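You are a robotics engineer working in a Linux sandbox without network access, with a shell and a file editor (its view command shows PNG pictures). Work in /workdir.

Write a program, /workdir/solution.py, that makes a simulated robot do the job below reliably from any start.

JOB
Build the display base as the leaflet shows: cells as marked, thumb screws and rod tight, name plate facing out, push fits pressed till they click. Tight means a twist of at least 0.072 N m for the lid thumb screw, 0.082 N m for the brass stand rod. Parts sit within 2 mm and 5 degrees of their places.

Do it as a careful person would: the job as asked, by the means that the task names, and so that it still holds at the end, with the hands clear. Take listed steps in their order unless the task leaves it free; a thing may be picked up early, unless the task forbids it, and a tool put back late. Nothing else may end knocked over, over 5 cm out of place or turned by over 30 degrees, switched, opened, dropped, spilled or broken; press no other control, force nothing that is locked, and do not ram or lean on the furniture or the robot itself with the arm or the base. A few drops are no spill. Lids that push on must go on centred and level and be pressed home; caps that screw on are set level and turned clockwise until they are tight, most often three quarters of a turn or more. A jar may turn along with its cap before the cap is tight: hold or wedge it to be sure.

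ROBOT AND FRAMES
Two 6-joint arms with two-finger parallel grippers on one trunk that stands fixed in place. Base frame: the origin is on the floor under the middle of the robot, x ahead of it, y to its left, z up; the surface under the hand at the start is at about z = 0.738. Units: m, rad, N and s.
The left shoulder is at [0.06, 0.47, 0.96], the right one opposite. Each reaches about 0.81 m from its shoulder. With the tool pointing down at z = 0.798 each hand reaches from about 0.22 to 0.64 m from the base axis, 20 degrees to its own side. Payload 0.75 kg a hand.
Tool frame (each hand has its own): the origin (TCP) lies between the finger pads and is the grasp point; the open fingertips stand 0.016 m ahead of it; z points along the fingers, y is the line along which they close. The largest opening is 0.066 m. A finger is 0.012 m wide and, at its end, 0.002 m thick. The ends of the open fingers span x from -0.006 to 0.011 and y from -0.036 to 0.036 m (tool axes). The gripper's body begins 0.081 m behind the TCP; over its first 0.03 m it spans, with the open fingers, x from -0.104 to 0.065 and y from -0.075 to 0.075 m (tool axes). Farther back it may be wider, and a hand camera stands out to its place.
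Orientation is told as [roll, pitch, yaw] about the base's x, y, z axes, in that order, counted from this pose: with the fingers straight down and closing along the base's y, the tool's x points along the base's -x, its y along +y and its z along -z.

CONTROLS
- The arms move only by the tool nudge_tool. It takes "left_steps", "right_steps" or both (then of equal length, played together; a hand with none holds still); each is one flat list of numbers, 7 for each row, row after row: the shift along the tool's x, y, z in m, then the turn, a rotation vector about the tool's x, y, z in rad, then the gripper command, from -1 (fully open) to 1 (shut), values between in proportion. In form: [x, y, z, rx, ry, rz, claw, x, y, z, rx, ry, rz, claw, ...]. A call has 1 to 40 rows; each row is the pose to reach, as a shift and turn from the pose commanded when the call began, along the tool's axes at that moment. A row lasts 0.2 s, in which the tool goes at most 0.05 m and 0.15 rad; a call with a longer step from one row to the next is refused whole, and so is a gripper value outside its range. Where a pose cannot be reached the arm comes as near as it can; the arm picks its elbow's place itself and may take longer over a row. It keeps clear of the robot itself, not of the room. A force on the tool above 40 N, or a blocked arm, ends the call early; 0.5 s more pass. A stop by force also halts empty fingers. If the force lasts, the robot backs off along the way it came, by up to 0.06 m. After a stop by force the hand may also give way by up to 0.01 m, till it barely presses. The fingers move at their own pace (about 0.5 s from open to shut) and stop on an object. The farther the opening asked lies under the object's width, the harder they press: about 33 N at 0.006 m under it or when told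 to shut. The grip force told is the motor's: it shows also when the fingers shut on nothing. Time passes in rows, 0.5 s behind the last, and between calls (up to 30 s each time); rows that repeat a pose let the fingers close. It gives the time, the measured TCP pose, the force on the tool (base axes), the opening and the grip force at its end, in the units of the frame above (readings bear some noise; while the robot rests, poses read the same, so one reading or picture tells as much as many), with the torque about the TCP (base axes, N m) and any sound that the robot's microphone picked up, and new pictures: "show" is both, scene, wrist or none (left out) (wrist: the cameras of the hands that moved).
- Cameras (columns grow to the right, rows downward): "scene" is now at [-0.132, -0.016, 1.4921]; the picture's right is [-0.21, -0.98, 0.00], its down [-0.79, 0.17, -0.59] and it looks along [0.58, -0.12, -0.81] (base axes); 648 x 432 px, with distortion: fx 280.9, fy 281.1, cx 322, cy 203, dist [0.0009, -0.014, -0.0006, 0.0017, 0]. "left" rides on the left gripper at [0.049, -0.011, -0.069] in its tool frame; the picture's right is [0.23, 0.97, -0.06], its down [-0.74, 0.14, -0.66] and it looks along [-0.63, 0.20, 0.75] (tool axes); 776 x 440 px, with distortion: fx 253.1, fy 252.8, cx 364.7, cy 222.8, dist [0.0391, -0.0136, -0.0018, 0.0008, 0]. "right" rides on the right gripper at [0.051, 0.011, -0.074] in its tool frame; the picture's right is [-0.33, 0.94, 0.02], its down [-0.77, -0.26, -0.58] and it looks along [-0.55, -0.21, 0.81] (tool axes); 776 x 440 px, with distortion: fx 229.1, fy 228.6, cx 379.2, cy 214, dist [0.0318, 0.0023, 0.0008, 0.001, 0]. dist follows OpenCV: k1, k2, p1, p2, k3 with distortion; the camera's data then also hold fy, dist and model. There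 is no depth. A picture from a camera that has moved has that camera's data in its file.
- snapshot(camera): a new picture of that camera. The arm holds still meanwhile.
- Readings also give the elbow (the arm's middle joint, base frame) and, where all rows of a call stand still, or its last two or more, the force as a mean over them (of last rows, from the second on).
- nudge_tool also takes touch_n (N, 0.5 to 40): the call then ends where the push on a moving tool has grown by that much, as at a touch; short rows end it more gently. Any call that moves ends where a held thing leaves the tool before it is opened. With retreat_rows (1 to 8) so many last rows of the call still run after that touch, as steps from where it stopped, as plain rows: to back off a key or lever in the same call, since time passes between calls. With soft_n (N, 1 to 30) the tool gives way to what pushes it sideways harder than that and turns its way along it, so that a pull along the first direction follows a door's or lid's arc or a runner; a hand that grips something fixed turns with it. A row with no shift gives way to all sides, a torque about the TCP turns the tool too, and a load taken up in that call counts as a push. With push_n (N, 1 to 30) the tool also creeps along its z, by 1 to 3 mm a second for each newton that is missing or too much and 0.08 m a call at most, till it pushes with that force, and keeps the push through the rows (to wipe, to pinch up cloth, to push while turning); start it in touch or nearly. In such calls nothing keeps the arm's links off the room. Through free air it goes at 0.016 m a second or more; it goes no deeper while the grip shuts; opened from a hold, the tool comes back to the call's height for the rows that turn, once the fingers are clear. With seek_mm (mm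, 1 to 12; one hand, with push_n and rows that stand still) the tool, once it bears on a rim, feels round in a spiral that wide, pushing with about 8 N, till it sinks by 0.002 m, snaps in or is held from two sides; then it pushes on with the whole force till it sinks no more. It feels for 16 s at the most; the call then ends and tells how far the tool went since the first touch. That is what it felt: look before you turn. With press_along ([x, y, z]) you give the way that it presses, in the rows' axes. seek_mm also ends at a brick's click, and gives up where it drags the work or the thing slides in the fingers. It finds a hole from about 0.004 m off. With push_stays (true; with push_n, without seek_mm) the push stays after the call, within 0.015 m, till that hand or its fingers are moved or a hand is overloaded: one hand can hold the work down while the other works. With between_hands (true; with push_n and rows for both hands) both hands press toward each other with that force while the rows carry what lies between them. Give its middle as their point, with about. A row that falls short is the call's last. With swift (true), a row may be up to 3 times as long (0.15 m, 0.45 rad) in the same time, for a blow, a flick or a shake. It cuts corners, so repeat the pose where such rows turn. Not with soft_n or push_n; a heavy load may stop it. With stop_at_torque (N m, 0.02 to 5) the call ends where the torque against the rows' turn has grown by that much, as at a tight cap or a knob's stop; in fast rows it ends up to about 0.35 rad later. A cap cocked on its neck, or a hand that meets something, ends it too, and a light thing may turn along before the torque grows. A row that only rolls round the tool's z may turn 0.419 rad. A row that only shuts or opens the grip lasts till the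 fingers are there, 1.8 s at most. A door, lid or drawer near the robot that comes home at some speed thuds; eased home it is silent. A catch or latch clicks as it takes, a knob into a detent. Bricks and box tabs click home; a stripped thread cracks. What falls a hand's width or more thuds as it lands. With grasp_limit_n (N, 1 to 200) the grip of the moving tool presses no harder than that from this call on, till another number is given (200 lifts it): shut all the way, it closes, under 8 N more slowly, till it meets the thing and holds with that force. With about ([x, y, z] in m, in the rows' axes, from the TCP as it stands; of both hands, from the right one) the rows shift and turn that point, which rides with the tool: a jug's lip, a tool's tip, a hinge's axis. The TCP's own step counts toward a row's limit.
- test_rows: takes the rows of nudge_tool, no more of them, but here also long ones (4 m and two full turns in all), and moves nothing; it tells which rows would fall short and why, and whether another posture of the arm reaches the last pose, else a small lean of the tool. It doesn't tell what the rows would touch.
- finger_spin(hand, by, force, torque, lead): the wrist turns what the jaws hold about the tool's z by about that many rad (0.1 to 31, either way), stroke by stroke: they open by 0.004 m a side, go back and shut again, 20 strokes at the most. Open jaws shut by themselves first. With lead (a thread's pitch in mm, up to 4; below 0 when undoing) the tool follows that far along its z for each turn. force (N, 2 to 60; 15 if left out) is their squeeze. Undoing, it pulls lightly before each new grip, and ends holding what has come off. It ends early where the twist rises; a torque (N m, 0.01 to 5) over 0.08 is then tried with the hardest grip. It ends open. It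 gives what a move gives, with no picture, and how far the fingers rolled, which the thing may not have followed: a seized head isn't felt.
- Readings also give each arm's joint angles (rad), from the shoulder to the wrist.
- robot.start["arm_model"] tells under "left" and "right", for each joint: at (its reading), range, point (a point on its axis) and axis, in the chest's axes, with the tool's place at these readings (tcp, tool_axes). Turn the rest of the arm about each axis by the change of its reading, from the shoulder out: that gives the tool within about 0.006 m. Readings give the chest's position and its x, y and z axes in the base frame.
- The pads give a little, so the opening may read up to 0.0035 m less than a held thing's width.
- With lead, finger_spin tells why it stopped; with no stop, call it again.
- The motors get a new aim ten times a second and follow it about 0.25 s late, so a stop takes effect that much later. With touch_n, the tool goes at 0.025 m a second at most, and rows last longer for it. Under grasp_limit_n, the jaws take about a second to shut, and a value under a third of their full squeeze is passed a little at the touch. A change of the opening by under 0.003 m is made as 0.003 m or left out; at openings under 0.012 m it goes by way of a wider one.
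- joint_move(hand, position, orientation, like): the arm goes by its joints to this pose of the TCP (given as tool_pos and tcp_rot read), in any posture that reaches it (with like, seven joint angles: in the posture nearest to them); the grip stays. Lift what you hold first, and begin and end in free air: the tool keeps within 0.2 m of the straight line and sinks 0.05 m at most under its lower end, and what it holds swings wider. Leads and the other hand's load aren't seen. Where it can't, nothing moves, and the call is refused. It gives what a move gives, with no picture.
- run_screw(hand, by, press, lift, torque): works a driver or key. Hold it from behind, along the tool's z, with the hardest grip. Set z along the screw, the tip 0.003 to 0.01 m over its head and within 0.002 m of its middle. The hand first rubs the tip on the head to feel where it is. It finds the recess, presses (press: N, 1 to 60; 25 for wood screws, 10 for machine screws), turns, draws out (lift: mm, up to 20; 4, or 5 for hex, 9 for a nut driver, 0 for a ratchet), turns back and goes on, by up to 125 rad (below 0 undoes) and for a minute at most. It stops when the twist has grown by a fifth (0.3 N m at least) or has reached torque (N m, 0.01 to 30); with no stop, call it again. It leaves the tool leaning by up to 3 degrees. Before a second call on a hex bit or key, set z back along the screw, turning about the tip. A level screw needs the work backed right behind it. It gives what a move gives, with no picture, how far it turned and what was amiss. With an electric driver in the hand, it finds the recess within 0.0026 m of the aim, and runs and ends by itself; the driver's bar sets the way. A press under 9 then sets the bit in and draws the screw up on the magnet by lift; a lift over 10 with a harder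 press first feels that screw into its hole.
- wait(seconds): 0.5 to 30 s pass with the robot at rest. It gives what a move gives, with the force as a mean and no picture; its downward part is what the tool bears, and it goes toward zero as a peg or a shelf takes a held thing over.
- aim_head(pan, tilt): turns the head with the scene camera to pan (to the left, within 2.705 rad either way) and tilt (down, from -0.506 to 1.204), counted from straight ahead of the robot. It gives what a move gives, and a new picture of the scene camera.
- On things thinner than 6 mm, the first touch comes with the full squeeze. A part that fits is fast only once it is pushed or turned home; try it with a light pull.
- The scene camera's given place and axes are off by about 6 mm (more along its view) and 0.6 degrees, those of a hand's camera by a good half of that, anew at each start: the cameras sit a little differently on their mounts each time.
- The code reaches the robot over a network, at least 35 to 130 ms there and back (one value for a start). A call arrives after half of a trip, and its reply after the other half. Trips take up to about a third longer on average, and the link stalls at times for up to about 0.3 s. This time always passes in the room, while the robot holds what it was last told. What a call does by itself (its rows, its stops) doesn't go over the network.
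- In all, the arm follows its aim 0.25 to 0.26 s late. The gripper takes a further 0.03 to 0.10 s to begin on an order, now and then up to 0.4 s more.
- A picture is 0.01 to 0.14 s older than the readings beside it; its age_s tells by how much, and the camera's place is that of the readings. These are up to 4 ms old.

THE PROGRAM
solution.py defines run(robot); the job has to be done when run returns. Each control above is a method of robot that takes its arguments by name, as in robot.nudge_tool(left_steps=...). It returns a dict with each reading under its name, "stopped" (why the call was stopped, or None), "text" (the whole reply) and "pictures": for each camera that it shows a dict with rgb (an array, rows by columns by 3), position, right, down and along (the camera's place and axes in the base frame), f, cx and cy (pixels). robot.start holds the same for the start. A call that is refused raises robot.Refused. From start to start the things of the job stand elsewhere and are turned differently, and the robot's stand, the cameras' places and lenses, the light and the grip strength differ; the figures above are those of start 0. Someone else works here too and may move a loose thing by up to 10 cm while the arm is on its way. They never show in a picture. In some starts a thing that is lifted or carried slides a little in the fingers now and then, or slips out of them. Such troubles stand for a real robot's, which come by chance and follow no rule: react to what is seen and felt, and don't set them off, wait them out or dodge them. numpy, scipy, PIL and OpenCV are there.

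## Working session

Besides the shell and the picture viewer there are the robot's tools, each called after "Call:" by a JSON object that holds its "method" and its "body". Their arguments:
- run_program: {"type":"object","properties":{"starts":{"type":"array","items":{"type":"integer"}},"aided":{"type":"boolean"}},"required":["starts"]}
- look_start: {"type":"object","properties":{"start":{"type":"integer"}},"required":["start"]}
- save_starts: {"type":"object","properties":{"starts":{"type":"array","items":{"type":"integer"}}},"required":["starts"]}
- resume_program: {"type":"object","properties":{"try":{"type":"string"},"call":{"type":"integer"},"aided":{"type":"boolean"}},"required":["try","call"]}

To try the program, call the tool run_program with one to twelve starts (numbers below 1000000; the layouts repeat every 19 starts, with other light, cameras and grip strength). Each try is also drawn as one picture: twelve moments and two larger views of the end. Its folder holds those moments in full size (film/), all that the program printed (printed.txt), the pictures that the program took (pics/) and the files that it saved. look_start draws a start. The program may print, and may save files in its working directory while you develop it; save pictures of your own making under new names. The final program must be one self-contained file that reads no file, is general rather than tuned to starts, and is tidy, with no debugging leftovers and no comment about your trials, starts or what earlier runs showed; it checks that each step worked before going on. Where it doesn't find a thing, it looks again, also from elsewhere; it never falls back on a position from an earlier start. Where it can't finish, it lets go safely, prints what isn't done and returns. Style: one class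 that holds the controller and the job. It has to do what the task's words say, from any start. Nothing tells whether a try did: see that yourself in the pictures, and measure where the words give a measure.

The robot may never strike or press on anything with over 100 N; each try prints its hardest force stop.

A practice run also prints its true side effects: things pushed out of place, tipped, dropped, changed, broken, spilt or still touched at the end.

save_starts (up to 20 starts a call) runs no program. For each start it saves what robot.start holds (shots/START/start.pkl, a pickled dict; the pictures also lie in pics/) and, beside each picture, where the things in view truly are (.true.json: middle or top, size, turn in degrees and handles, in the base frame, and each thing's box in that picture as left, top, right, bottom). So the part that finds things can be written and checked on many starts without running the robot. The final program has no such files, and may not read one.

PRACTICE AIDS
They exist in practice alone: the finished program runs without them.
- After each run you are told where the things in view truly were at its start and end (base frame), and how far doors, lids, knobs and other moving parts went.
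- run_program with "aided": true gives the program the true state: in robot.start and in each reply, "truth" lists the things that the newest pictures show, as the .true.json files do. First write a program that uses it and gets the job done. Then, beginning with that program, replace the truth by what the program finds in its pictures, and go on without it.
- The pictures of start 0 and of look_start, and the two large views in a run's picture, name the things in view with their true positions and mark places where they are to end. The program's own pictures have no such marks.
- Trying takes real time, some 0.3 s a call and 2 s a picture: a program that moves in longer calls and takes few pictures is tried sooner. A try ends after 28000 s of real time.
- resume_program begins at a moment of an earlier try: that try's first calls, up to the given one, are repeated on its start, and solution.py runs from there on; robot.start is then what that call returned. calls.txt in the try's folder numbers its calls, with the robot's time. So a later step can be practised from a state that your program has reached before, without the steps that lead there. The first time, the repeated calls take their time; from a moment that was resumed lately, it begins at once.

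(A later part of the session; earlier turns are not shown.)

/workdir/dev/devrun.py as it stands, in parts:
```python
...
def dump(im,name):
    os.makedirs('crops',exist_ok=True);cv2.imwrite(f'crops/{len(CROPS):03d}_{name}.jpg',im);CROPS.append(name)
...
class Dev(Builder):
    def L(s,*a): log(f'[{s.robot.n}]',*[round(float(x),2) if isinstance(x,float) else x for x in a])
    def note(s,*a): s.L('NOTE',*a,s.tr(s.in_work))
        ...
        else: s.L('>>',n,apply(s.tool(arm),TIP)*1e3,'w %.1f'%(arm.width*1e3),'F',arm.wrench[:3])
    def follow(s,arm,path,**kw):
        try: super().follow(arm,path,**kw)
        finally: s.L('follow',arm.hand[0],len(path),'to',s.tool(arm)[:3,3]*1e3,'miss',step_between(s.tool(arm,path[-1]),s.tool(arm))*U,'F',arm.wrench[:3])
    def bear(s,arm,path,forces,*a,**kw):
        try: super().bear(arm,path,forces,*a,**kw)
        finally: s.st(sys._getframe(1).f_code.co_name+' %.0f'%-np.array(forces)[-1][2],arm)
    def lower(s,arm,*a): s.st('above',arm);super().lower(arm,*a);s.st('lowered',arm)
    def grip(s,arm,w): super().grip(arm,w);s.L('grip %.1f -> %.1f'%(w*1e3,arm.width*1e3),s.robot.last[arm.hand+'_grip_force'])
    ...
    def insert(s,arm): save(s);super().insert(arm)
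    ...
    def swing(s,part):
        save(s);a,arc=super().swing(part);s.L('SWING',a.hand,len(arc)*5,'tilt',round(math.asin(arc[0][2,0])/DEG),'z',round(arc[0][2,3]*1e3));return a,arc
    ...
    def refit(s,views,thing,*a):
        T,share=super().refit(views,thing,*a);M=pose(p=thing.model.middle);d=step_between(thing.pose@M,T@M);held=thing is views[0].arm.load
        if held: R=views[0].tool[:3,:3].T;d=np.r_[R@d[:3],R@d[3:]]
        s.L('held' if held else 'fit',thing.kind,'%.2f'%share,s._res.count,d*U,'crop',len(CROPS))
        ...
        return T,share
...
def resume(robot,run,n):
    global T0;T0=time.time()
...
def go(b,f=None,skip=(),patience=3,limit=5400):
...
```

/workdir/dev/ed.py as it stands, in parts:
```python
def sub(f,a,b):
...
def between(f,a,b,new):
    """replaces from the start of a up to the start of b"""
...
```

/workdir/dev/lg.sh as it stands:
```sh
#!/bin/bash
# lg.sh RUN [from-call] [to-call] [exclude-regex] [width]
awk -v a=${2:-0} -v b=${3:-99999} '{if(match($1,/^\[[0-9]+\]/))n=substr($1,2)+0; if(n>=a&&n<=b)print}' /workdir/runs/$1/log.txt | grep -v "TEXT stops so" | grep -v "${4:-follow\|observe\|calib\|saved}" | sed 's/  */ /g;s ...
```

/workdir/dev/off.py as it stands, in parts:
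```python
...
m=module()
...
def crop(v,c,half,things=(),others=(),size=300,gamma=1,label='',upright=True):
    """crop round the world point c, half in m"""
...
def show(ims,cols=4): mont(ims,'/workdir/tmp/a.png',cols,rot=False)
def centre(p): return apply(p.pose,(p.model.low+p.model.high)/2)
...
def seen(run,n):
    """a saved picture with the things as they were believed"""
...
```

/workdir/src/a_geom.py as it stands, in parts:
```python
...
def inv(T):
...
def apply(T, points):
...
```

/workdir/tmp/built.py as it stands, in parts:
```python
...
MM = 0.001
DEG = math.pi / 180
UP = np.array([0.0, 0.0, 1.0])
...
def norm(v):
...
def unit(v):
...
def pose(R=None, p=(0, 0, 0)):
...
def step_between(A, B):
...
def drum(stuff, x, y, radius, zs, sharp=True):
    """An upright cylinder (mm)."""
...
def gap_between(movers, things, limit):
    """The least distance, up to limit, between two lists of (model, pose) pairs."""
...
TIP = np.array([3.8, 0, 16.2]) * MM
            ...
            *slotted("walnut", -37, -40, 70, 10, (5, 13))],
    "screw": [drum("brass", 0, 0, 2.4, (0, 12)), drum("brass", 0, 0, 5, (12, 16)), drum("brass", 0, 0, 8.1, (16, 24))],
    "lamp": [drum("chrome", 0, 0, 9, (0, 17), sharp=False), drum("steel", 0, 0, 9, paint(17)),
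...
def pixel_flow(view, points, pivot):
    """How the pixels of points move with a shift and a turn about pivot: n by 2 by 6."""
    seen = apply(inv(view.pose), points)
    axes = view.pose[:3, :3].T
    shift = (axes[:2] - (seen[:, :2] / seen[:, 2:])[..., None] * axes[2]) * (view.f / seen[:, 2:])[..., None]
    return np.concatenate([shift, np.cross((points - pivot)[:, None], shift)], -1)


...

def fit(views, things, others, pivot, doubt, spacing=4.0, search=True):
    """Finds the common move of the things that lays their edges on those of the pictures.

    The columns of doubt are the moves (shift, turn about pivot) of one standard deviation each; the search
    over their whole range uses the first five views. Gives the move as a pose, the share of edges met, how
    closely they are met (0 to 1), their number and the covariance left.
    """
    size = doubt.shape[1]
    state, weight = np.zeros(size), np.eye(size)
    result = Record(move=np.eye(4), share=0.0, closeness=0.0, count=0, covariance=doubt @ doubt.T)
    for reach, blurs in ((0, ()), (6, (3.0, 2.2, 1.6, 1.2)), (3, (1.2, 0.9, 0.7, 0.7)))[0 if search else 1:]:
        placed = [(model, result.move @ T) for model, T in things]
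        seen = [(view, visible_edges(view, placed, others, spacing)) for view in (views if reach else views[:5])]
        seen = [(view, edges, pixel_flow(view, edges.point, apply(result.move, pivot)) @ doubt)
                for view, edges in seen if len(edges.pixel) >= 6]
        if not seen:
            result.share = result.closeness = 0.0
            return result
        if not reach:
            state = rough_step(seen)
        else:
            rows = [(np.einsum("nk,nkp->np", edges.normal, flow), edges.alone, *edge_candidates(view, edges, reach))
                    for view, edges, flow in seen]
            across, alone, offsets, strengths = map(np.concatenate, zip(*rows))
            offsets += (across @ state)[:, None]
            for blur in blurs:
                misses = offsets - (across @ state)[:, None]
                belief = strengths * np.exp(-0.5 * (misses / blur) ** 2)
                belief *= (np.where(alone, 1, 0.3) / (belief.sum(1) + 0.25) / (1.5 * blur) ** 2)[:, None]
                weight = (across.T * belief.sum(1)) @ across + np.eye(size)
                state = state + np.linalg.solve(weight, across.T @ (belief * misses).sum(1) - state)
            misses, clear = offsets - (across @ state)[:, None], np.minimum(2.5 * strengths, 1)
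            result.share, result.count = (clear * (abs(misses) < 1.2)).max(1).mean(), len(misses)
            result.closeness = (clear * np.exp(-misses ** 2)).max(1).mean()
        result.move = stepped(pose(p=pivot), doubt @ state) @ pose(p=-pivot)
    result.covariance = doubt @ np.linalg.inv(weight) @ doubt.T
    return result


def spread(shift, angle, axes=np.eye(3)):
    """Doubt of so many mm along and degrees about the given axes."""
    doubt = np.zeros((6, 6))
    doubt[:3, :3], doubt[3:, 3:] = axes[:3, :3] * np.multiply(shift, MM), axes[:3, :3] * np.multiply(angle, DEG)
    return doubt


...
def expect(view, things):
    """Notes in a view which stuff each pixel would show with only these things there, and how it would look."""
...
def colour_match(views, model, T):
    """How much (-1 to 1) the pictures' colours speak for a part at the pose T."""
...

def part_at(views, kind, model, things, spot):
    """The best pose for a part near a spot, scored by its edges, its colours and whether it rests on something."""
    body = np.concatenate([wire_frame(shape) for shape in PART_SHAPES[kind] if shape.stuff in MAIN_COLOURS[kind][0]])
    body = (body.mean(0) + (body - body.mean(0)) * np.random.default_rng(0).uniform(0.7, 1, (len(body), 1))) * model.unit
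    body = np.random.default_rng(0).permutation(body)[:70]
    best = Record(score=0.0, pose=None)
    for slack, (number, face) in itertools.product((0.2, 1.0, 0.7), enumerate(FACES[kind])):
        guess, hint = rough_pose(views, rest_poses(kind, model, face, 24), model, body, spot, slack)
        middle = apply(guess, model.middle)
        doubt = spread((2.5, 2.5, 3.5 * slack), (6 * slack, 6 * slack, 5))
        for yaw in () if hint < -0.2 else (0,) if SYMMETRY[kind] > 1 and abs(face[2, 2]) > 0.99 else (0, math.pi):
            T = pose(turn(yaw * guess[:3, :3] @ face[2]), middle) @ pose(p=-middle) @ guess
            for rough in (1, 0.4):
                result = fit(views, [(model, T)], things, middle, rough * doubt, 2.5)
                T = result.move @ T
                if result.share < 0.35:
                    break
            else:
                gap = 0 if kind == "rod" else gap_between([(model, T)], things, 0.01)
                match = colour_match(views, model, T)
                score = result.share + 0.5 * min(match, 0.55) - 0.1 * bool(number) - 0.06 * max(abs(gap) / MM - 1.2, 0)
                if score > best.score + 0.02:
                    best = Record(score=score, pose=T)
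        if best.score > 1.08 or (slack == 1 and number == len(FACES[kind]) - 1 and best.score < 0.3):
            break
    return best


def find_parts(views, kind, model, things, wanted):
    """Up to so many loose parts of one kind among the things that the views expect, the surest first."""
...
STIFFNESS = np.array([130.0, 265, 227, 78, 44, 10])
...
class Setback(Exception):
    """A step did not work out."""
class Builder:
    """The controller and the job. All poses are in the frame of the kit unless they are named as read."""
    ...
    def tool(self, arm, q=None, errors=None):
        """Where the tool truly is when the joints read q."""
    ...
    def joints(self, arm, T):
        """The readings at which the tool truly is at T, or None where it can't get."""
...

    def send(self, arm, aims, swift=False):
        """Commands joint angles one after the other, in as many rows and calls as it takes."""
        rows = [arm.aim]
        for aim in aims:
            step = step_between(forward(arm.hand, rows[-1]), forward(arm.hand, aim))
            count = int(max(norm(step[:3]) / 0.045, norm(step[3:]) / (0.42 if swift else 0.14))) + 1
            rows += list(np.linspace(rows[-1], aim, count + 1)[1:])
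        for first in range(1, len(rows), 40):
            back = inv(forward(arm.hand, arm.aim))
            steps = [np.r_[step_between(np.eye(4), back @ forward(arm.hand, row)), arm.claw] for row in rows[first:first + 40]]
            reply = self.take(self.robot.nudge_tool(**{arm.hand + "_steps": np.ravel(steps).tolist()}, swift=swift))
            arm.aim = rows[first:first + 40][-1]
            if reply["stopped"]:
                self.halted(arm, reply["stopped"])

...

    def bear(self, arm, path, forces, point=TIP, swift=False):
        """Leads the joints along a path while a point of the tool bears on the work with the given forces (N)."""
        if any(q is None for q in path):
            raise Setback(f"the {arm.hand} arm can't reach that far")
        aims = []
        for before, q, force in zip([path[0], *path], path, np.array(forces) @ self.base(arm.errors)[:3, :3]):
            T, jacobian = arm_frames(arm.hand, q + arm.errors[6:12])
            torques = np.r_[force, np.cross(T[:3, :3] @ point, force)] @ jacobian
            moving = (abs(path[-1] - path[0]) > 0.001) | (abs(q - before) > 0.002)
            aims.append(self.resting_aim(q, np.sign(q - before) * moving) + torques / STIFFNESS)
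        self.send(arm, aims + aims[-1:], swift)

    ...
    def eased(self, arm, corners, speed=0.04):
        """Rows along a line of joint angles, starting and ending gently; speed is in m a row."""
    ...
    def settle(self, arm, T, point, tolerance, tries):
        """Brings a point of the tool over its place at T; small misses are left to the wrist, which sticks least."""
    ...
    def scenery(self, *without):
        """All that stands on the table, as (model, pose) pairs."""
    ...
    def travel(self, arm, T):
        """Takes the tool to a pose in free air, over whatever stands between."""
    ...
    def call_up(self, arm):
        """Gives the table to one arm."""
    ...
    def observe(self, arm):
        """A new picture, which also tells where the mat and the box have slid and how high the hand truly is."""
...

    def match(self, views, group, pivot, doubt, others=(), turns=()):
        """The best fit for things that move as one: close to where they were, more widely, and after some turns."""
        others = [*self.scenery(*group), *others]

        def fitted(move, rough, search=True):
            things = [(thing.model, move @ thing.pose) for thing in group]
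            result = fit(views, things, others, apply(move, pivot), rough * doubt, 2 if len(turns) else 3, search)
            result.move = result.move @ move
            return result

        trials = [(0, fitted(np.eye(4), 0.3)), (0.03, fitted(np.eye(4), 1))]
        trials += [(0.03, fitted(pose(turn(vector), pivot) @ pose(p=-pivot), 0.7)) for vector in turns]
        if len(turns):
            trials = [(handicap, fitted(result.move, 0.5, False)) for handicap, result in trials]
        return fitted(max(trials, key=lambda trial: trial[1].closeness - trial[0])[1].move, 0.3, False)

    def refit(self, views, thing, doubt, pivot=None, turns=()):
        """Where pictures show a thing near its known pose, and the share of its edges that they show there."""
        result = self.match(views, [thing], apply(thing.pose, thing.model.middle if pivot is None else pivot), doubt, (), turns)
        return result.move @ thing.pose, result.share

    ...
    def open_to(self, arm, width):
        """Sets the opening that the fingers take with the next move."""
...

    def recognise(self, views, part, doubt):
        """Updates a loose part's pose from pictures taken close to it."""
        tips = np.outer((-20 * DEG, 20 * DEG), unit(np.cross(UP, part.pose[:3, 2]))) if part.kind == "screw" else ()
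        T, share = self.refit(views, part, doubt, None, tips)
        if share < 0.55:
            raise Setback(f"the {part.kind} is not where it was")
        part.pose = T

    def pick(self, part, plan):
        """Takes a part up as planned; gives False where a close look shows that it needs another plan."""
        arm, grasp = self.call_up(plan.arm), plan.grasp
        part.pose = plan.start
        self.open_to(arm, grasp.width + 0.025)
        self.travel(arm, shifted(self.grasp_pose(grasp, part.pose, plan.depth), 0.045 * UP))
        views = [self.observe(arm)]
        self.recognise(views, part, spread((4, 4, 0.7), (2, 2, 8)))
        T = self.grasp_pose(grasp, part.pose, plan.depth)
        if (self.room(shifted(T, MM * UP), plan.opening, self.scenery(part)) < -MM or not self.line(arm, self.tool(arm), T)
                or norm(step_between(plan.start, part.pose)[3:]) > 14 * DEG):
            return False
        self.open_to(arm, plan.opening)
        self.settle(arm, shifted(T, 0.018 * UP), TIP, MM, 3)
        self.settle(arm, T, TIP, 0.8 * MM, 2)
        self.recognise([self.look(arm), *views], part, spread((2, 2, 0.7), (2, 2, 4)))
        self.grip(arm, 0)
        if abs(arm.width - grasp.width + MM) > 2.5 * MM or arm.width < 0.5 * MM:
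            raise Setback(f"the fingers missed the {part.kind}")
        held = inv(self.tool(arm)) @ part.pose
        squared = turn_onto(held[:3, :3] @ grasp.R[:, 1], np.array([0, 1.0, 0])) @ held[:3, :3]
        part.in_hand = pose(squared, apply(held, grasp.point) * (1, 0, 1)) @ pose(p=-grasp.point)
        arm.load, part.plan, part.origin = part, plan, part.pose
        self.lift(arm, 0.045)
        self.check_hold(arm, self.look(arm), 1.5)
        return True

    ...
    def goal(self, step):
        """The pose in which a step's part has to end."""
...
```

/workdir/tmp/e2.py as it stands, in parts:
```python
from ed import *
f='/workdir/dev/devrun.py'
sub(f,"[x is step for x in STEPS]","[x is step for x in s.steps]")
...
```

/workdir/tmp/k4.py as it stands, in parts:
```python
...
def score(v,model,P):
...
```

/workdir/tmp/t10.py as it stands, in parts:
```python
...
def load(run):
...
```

View /workdir/tmp/a.png

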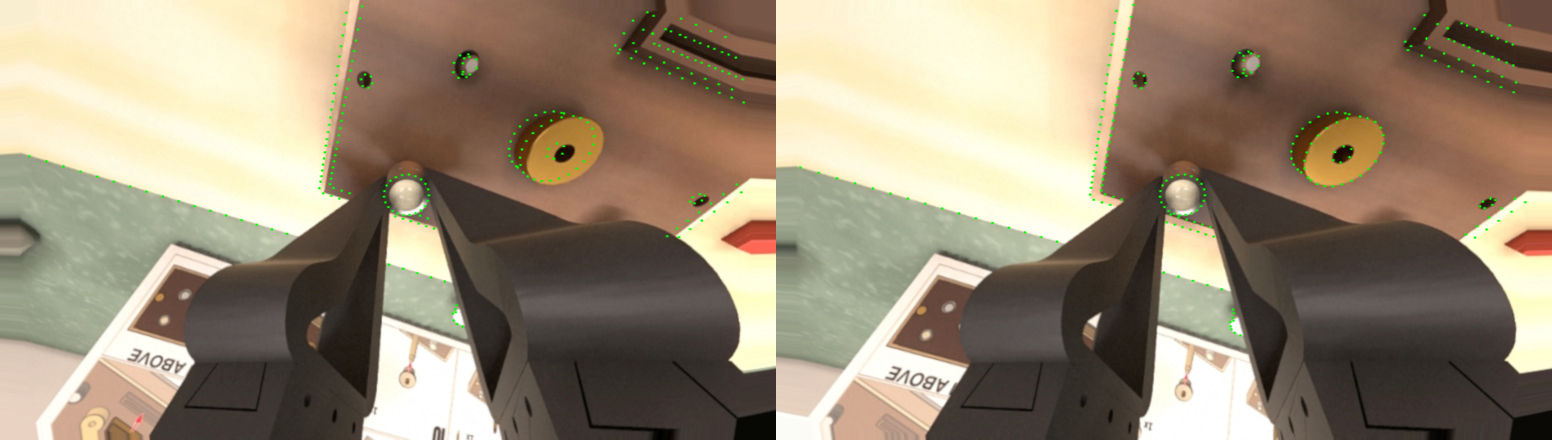

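```bash
cd /workdir; cp -r src tmp/src_030; cat dev/ed.py; PYTHONPATH=dev python - <<'E'
from ed import *
sub('c','''drum("brass", 0, 0, 5, (12, 16)), drum("brass", 0, 0, 8.1, (16, 24))],''','''drum("brass", 0, 0, 5, (12, 16)), drum("brass", 0, 0, 8, (16, 23.5)),
              drum("brass", 0, 0, 7, (23.5, 24))],''')
sub('m','''    def send(self, arm, aims, swift=False):''','''    def send(self, arm, aims, swift=False, **stops):''')
sub('m','''swift=swift))''','''swift=swift, **stops))''')
sub('m','''point=TIP, swift=False):''','''point=TIP, **options):''')
sub('m','''torques / STIFFNESS)
        self.send(arm, aims + aims[-1:], swift)''','''torques / STIFFNESS)
        self.send(arm, aims + aims[-1:], **options)''')
E
python - <<'E'
import re
p='/workdir/dev/devrun.py';t=open(p).read()
t=t.replace('''    def follow(s,arm,path,**kw):
        try: super().follow(arm,path,**kw)
        finally: s.L(''','''    def follow(s,arm,path,**kw):
        q0=arm.q
        try: super().follow(arm,path,**kw)
        finally:
            with open('joints.pkl','ab') as f: pickle.dump(dict(n=s.robot.n,hand=arm.hand,q0=q0,before=[q0,*path][-2],goal=path[-1],q=arm.q,aim=arm.aim,rows=len(path),free=kw.get('free',True),astray=arm.astray,load=arm.load and arm.load.kind,wrench=arm.wrench),f)
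            s.L(''')
open(p,'w').write(t)
E
cat > solution.py <<'E'
import sys; sys.path.insert(0,'/workdir/dev')
from devrun import *
def run(robot):
    b=resume(robot,'030_start9',161)
    def f():
        self=b;part=[p for p in b.parts if p.kind=='screw' and p.step][0];b.in_work=part
        width=15.8
        arm,arc=self.swing(part)
        holds=lambda: pose(p=self.goal(part.step)[:3, 3]) @ arc
        self.open_to(self.call_up(arm), (width + 22) * MM)
        self.travel(arm, holds()[0] @ pose(p=-0.025 * UP));self.observe(arm);stops=0
        for k in range(8):
            self.open_to(arm, (width + 14) * MM)
            self.settle(arm, holds()[0], TIP, 1.2 * MM, 2)
            part.pose, share = self.refit([self.observe(arm)], part, spread((0.3, 0.3, 2), (0.7, 0.7, 0)), np.zeros(3))
            self.note((part.pose - self.goal(part.step))[2, 3]/MM,share)
            if stops==2: break
            path = [q for q in (self.joints(arm, T) for T in holds()) if q is not None]
            self.grip(arm, 0)
            rows = [path[0]] + self.eased(arm, path, 0.09)[:-4]
            try: self.bear(arm, rows, [-4 * UP] * len(rows), swift=True, stop_at_torque=0.1)
            except Setback as e: stops+=1;self.L(e)
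            self.L('turned',float((arm.q-path[0])[5]/DEG),'Mz',float(arm.wrench[5]),self.tool(arm)[:3,3]*1e3)
            self.grip(arm,(width + 14) * MM);self.L('open',self.tool(arm)[:3,3]*1e3,arm.wrench[:3])
            i=int(np.argmin([abs(q[5]-arm.q[5]) for q in path]))
            self.follow(arm, self.eased(arm,[arm.q,*path[max(i-2,0)::-1]],.09),swift=True,free=not arm.astray)
    go(b,f)
E
```

```text
def sub(f,a,b):
    import glob;f,=glob.glob('/workdir/src/'+f+'*.py') if len(f)<3 else [f]
    t=open(f).read();assert t.count(a)==1,(f,a,t.count(a));open(f,'w').write(t.replace(a,b))
def between(f,a,b,new):
    """replaces from the start of a up to the start of b"""
    import glob;f,=glob.glob('/workdir/src/'+f+'*.py') if len(f)<3 else [f]
    t=open(f).read();assert t.count(a)==1,(f,a,t.count(a));i=t.index(a);j=t.index(b,i+1) if b else len(t);open(f,'w').write(t[:i]+new+t[j:])
```

Call:
{"method": "resume_program", "body": {"try": "030_start9", "call": 161, "aided": true}}

```text
start 9: the program ran to its end; ended at 520 s after 46 calls; force stops 1, the hardest at 40 N; side effects: the hand isn't clear of lb lid; picture: runs/031_start9/film.png
truly, at the start (base frame, m): base lid middle [0.446, -0.296, 0.751], turned -67.0 degrees; name plate middle [0.3, -0.259, 0.754], turned 91.0 degrees; battery cell middle [0.443, 0.238, 0.749], turned 176.0 degrees; battery cell middle [0.395, 0.339, 0.749], turned 23.0 degrees; battery cell middle [0.348, 0.125, 0.75], turned -104.0 degrees; dimmer board middle [0.359, 0.264, 0.764], turned -116.0 degrees; flasher module middle [0.258, 0.204, 0.748], turned 8.0 degrees; lid thumb screw middle [0.383, -0.362, 0.75], turned 125.0 degrees; lid thumb screw middle [0.261, -0.232, 0.75], turned 1.0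 degrees; dimmer cap middle [0.548, 0.348, 0.742], turned 62.0 degrees; uplight lamp middle [0.442, -0.184, 0.753], turned -153.0 degrees; uplight lamp middle [0.403, -0.188, 0.753], turned -166.0 degrees; brass stand rod middle [0.444, 0.293, 0.807], turned -89.0 degrees; hull mount middle [0.518, 0.105, 0.756], turned -173.0 degrees; display base box middle [0.406, -0.029, 0.759], turned -89.0 degrees; display base board middle [0.387, -0.029, 0.751], turned -89.0 degrees
truly, at the end (base frame, m): base lid middle [0.406, -0.025, 0.778], turned -88.0 degrees; name plate middle [0.301, -0.257, 0.754], turned 91.0 degrees; battery cell middle [0.443, 0.238, 0.75], turned 176.0 degrees; battery cell middle [0.395, 0.34, 0.749], turned 23.0 degrees; battery cell middle [0.348, 0.127, 0.75], turned -105.0 degrees; dimmer board middle [0.36, 0.266, 0.764], turned -116.0 degrees; flasher module middle [0.258, 0.206, 0.748], turned 8.0 degrees; lid thumb screw middle [0.374, -0.368, 0.751], turned -60.0 degrees; lid thumb screw middle [0.404, 0.051, 0.775], turned 19.0 degrees; dimmer cap middle [0.548, 0.348, 0.742], turned 62.0 degrees; uplight lamp middle [0.495, -0.159, 0.753], turned -167.0 degrees; uplight lamp middle [0.403, -0.186, 0.753], turned -166.0 degrees; brass stand rod middle [0.445, 0.295, 0.807], turned -89.0 degrees; hull mount middle [0.519, 0.106, 0.756], turned -173.0 degrees; display base box middle [0.407, -0.025, 0.759], turned -88.0 degrees; display base board middle [0.388, -0.027, 0.751], turned -89.0 degrees
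calls 207 real 444 wall 439 cpu 5 failed [] undone ['screw', 'plate', 'rod', 'mount'] setbacks 0
```

```bash
cd /workdir; dev/lg.sh 031_start9 0 999 'observe\|calib\|saved\|fit screw\|grip\|>>' 230 | sed 's/box \[.*//' | awk '/TEXT/{on=1} on||!/follow/'
```

```text
[161] SWING left 340 tilt 0 z 31
[167] NOTE 2.6 0.88 TRUE [-76 0.7 34] yaw 170.0 tilt 0 
[169] turned 331.75 Mz 0.0 [-80.8 -1.1 51.1]
[170] open [-82 -0.2 49.7] [-2.5 1.1 0.4]
[173] NOTE 2.11 0.87 TRUE [-76 0.7 33] yaw -160.0 tilt 0 
[175] turned 331.73 Mz 0.0 [-80.9 -2.6 48.5]
[176] open [-82.8 -0.3 48.5] [-2.4 1.1 0.7]
[178] NOTE 0.72 0.9 TRUE [-76.1 -0.3 33] yaw -134.0 tilt 0 
[180] turned 331.94 Mz 0.0 [-81.5 -1.7 49.9]
[181] open [-82.4 -1 49.7] [2.1 -3.3 0.9]
[183] NOTE 0.04 0.84 TRUE [-76.1 -0.3 32] yaw -106.0 tilt 0 
[185] turned 331.16 Mz 0.17 [-81 -1.9 49.2]
[186] open [-81.7 -0.8 49.4] [-1.3 2 1.3]
[188] NOTE -0.39 0.84 TRUE [-76.1 -0.3 32] yaw 45.0 tilt 0 
[190] turned 331.08 Mz 0.19 [-80.7 -0.3 46.3]
[191] open [-82.7 2 46.5] [1.8 -2.5 1.4]
[193] NOTE -0.63 0.85 TRUE [-76.1 -0.3 32] yaw 30.0 tilt 0 
[195] turned 330.8 Mz 0.16 [-80.8 -0.9 46.6]
[196] open [-81.4 -0.7 46.5] [4 -5.4 -0.2]
[198] NOTE -0.6 0.81 TRUE [-76.1 -0.3 32] yaw 25.0 tilt 0 
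[200] turned 331.03 Mz 0.18 [-81.3 -1.9 46.2]
[201] open [-83 -1.4 46.6] [-0.7 0.9 0.1]
[203] NOTE -0.62 0.82 TRUE [-76.1 -0.3 32] yaw 22.0 tilt 0 
[205] turned 330.81 Mz 0.16 [-81 -1.3 46.5]
[206] open [-82.7 0.3 46.5] [-0.2 -1.1 0.3]
```

```bash
cd /workdir; PYTHONPATH=dev python - <<'E'
from ed import *
# size nuisance
sub('d','''def fit(views, things, others, pivot, doubt, spacing=4.0, search=True):''','''def fit(views, things, others, pivot, doubt, spacing=4.0, search=True, swell=0.0):''')
sub('d','''    over their whole range uses the first five views. Gives the move as a pose, the share of edges met, how
    closely they are met (0 to 1), their number and the covariance left.''','''    over their whole range uses the first five views. Things may look larger or smaller by the share swell
    without being taken for nearer or farther. Gives the move as a pose, the share of edges met, how closely
    they are met (0 to 1), their number and the covariance left.''')
sub('d','''    size = doubt.shape[1]
    state, weight = np.zeros(size), np.eye(size)''','''    size = doubt.shape[1] + 1
    state, weight = np.zeros(size), np.eye(size)''')
sub('d','''        seen = [(view, edges, pixel_flow(view, edges.point, apply(result.move, pivot)) @ doubt)
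''','''        seen = [(view, edges, pixel_flow(view, edges.point, apply(result.move, pivot)) @ block_diag(doubt, swell))
''')
sub('d','''            offsets += (across @ state)[:, None]
''','''            offsets += (across[:, :-1] @ state[:-1])[:, None]
''')
sub('d','''doubt @ state) @ pose(p=-pivot)
    result.covariance = doubt @ np.linalg.inv(weight) @ doubt.T''','''doubt @ state[:-1]) @ pose(p=-pivot)
    result.covariance = doubt @ np.linalg.inv(weight)[:-1, :-1] @ doubt.T''')
sub('d','''move with a shift and a turn about pivot: n by 2 by 6."""''','''move with a shift, and with a turn and a swelling about pivot: n by 2 by 7."""''')
sub('d','''np.cross((points - pivot)[:, None], shift)], -1)''','''np.cross((points - pivot)[:, None], shift), shift @ (points - pivot)[..., None]], -1)''')
E
head -16 src/a_geom.py; grep -n "def cast" -A12 src/b_solid.py
```

```text
"""Builds the display base with two soft arms, guided by their hand cameras.

Every thing has a small solid model. Fitting its edges to a picture tells where the
hand truly is, where a loose part lies and how a held part sits in the fingers.
"""
import copy
import itertools
import math
import re
from types import SimpleNamespace as Record

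import cv2
import numpy as np
from scipy import ndimage
from scipy.spatial import ConvexHull
from scipy.spatial.transform import Rotation
99:def cast_one(model, origin, rays):
100-    """Where rays from one point enter the shapes of a model: ray, distance, shape and face of each hit."""
101-    to_middle = model.middles - origin
102-    along = rays @ to_middle.T
103-    ray, shape = np.nonzero(((to_middle ** 2).sum(1) - along ** 2 < model.radii ** 2) & (along > -model.radii))
104-    enter, leave, face = np.zeros(len(ray)), np.zeros(len(ray)), np.zeros(len(ray), int)
105-    boxy = shape < model.blocks
106-    if boxy.any():
107-        slope = np.einsum("nfk,nk->nf", model.normals[shape[boxy]], rays[ray[boxy]]) + 1e-15
108-        reach = (model.offsets - model.normals @ origin)[shape[boxy]] / slope
109-        entering = np.where(slope < 0, reach, -np.inf)
110-        enter[boxy], face[boxy] = entering.max(1), entering.argmax(1)
111-        leave[boxy] = np.where(slope > 0, reach, np.inf).min(1)
--
126:def cast(things, origin, rays):
127-    """The nearest hit of each ray among (model, pose) pairs: distance, stuff, face, thing and shape."""
128-    depth = np.full(len(rays), 9.0)
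129-    (stuff, face), (thing, piece) = np.zeros((2, len(rays)), int), np.full((2, len(rays)), -1)
130-    for number, (model, T) in enumerate(things):
131-        ray, far, shape, side = cast_one(model, apply(inv(T), origin), rays @ T[:3, :3])
132-        order = np.argsort(-far)
133-        order = order[far[order] < depth[ray[order]]]
134-        ray, shape = ray[order], shape[order]
135-        depth[ray], stuff[ray], face[ray], thing[ray], piece[ray] = far[order], model.stuff[shape], side[order], number, shape
136-    return depth, stuff, face, thing, piece
137-
138-
```

```bash
cd /workdir; export OMP_NUM_THREADS=1 OPENBLAS_NUM_THREADS=1; PYTHONPATH=dev python - <<'E'
from ed import *
sub('a','from scipy import ndimage\n','from scipy import ndimage\nfrom scipy.linalg import block_diag\n')
sub('n','others=(), turns=()):','others=(), turns=(), swell=0.0):')
sub('n','2 if len(turns) else 3, search)','2 if len(turns) else 3, search, swell)')
sub('n','''        result = self.match(views, [thing], apply(thing.pose, thing.model.middle if pivot is None else pivot), doubt, (), turns)
''','''        pivot = apply(thing.pose, thing.model.middle if pivot is None else pivot)
        result = self.match(views, [thing], pivot, doubt, (), turns, swell_of(thing.model))
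''')
sub('d','''def spread(''','''def swell_of(model):
    """By what share blur and light may change a thing's apparent size."""
    return MM / norm(model.high - model.low)


def spread(''')
sub('e','''def part_at(''','''def merit(views, kind, model, things, T, share):
    """Scores a pose of a loose part by its edges, its colours and whether it rests on something; about 1 is sure."""
    gap = 0 if kind == "rod" else gap_between([(model, T)], things, 0.01)
    return share + 0.5 * min(colour_match(views, model, T), 0.55) - 0.06 * max(abs(gap) / MM - 1.2, 0)


def part_at(''')
sub('e','''    """The best pose for a part near a spot, scored by its edges, its colours and whether it rests on something."""''','''    """The best pose for a part near a spot, with its score."""''')
between('e','''                gap = 0 if kind == "rod" else gap_between([(model, T)], things, 0.01)
                match''','''                if score > best.score + 0.02''','''                score = merit(views, kind, model, things, T, result.share) - 0.1 * bool(number)
''')
sub('e','''rough * doubt, 2.5)''','''rough * doubt, 2.5, swell=swell_of(model))''')
between('p','    def recognise(','    def pick(','''    def recognise(self, views, part, doubt):
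        """Updates a loose part's pose from pictures taken close to it, also if it has rolled or been moved a little way."""
        things, middle, finds = self.scenery(part), apply(part.pose, part.model.middle), []
        for view in views:
            expect(view, things)
        tips = np.outer((-20 * DEG, 20 * DEG), unit(np.cross(UP, part.pose[:3, 2]))) if part.kind == "screw" else ()
        close = fit(views, [(part.model, part.pose)], things, middle, 0.3 * doubt, 3, False, swell_of(part.model))
        for handicap, (T, share) in ((0.03, (close.move @ part.pose, close.share)), (0, self.refit(views, part, doubt, None, tips))):
            handicap += 0.06 * (norm(apply(T, part.model.frame) - apply(part.pose, part.model.frame)).mean() > 3 * MM)
            finds.append(Record(score=merit(views, part.kind, part.model, things, T, share) - handicap, pose=T))
        if max(find.score for find in finds) < 0.85:
            finds += [Record(score=find.score - 0.12, pose=find.pose) for find in find_parts(views[:1], part.kind, part.model, things, 1)]
        best = max(finds, key=lambda find: find.score)
        if best.score < 0.6:
            raise Setback(f"the {part.kind} is not where it was")
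        part.pose = best.pose

''')
E
cat > tmp/r1.py <<'E'
import sys;sys.path.insert(0,'dev')
from off import *
import re,time
S=[];om=m.merit
def merit(*a):
    r=om(*a);S.append((round(float(r),2),round(float(a[-1]),2)));return r
m.merit=merit
ims=[]
for run in sys.argv[1:]:
    L=open(f'runs/{run}/log.txt').read().splitlines();want=None;out=[]
    for l in L:
        if ' PICK ' in l: want=l.split()[2];at=np.array([float(x) for x in l.split('at [')[1].strip(' ]').split()])*MM
        elif want and f' fit {want}' in l:
            n=int(l.split(']')[0][1:]);v=seen(run,n);b=Builder.__new__(Builder);b.arms={};b.mat,b.box,*b.parts=v.things
            part=min((p for p in b.parts if p.kind==want),key=lambda p:norm(p.pose[:3,3]-at));P=part.pose;S.clear();t=time.time()
            try: b.recognise([v],part,spread((4,4,.7),(2,2,8)));ok=''
            except Setback: ok='FAIL'
            d=step_between(P@pose(p=part.model.middle),part.pose@pose(p=part.model.middle))*U
            if ok or norm(d[:3])>3 or len(S)>2 or want=='plate':
                print(run,n,want,ok,S[:2],max(S[2:],default=''),d.round(1),'%.1fs'%(time.time()-t))
                ims.append(crop(v,centre(part),.03 if want!='plate' else .04,[(part.model,part.pose)],b.scenery(part),size=190,label=f'{run[9:]}:{n} {ok}'))
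            else: out.append(f'{want[:3]}{max(S)[0]}')
            want=None
    print(' ',*out)
show(ims,8)
E
python tmp/r1.py 030_start{2,3,4,5,6,7,9,10} | sed 's/  */ /g'
```

```text
030_start2 341 screw [(-0.23, 0.15), (0.29, 0.39)] (1.15, 0.87) [ 21.6 3. -0.2 -159.2 -80.5 -1.8] 0.8s
030_start2 352 screw [(-0.41, 0.08), (0.39, 0.51)] (0.96, 0.91) [-20.2 -14.5 0.2 0.9 0.8 -0.5] 1.7s
030_start2 357 screw [(-0.33, 0.13), (0.57, 0.55)] (0.92, 0.66) [-20.8 -13.7 -1.2 -0.8 0.7 -0.4] 1.1s
030_start2 589 plate [(1.07, 0.81), (1.08, 0.82)] [-0. 0.2 -0. -0.3 -0.3 -0. ] 0.2s
 cel1.26 cel1.22 cel1.25 boa0.92 fla1.23 fla1.23 lid1.25 lid1.26 scr1.12 scr1.17 scr1.17 scr1.23 lam1.27 lam1.27 cap1.13 rod1.23 mou1.12
030_start3 248 screw [(0.16, 0.39), (1.15, 0.87)] [11.9 -4.9 -0.2 -0.3 -0.6 -0.4] 0.3s
030_start3 324 screw [(-0.21, 0.21), (0.27, 0.46)] (1.05, 0.78) [ 3.1 -20.9 -0.4 -30.4 175.9 -2. ] 0.9s
030_start3 568 lamp [(-0.35, 0.06), (-0.35, 0.06)] (1.27, 1.0) [ 18.1 64.9 -1.6 -14.8 -2.6 165.9] 0.3s
030_start3 711 plate [(0.97, 0.69), (0.71, 0.7)] [ 0. 0. 0. -0.1 -0.1 -0.4] 0.2s
 cel1.26 cel1.12 cel1.21 cel1.23 boa1.13 boa1.19 fla1.27 lid1.26 scr1.09 scr1.08 scr1.1 scr1.02 lam1.27 lam1.27 cap1.18 rod1.09 mou1.08 mou1.25
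030_start4 64 lid [(0.72, 0.92), (0.72, 0.92)] (-0.15, 0.38) [-0.1 0.2 -0.1 -0.3 -0.1 0.2] 0.5s
030_start4 269 plate [(0.85, 0.58), (0.86, 0.59)] [ 0.1 -0.2 0. -0. 0.2 0.2] 0.2s
030_start4 271 plate [(0.42, 0.56), (0.72, 0.9)] (0.91, 0.89) [ 2.9 -10.5 0.8 -0.5 -1.4 160.8] 0.9s
030_start4 294 rod [(0.7, 0.73), (0.7, 0.75)] (0.71, 0.77) [ 0.5 1.1 0.2 -0. 0.1 0. ] 0.6s
 boa1.16 lam0.92 lam1.27 cap1.07 rod1.09
030_start5 87 lid FAIL [(0.5, 0.92), (0.5, 0.92)] [0. 0. 0. 0. 0. 0.] 0.4s
030_start5 175 plate [(1.03, 0.88), (1.0, 0.83)] [ 0.7 -0.1 -0. 0.3 0. 0.5] 0.2s
 boa1.23 boa1.09 cap1.21 rod1.21
030_start6 41 lid FAIL [(0.57, 0.97), (0.57, 0.97)] [0. 0. 0. 0. 0. 0.] 0.4s
030_start6 101 plate [(0.99, 0.72), (0.46, 0.7)] [-0.1 -0.1 -0. 0.2 0. -0.4] 0.2s
030_start6 123 rod [(0.57, 0.54), (0.87, 0.81)] (0.97, 0.85) [-0.9 2.9 -2.3 2.5 2.1 52.5] 0.8s
 rod0.86
030_start7 48 lid FAIL [(0.5, 0.92), (0.5, 0.92)] [0. 0. 0. 0. 0. 0.] 0.4s
030_start7 166 screw [(0.02, 0.38), (1.24, 0.96)] [ -4. -13.6 -0.2 0.9 -0.1 -1.5] 0.3s
030_start7 214 screw [(-0.34, 0.03), (1.1, 0.82)] [12.4 11.8 -0.2 0.1 -0.2 0.1] 0.2s
030_start7 373 plate [(0.92, 0.72), (0.41, 0.83)] [-0.9 -0.5 0. 0.4 0.1 0.6] 0.2s
 lid1.19 scr1.05 scr1.21 scr1.12 scr1.09 rod1.19 mou1.01
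030_start9 137 screw [(0.5, 0.49), (1.18, 0.9)] [ 5.3 -0.3 -0. -0. -0.1 -0.2] 0.2s
030_start9 221 plate [(1.23, 0.99), (1.19, 0.96)] [ 0.2 -0.7 0. 0.1 -0.1 -0.5] 0.2s
030_start9 457 mount [(0.06, 0.12), (1.15, 0.88)] [ 9.7 -2.3 0.1 0.6 -1.1 -0.1] 0.2s
 lid1.25 scr1.16 scr1.22 scr1.15 rod1.21
030_start10 117 screw [(0.59, 0.35), (1.12, 0.84)] [ -1.4 2.7 0.1 -20.2 0.9 0.1] 0.3s
030_start10 407 plate [(0.38, 0.37), (0.7, 0.61)] (1.09, 0.85) [ 2.6 -7.7 -14.8 -95.3 0.6 -1. ] 1.0s
030_start10 433 rod [(0.6, 0.4), (1.12, 0.85)] [-2. -4.2 0.1 -0.1 -0.2 -0. ] 0.2s
030_start10 625 mount [(0.65, 0.37), (1.19, 0.91)] [ 0.3 -4.5 -0.1 -1.7 -0.3 -0.4] 0.2s
 lid1.2 scr1.1 scr1.17 scr1.08 scr1.1 lam1.27 lam1.27 lam1.27
```

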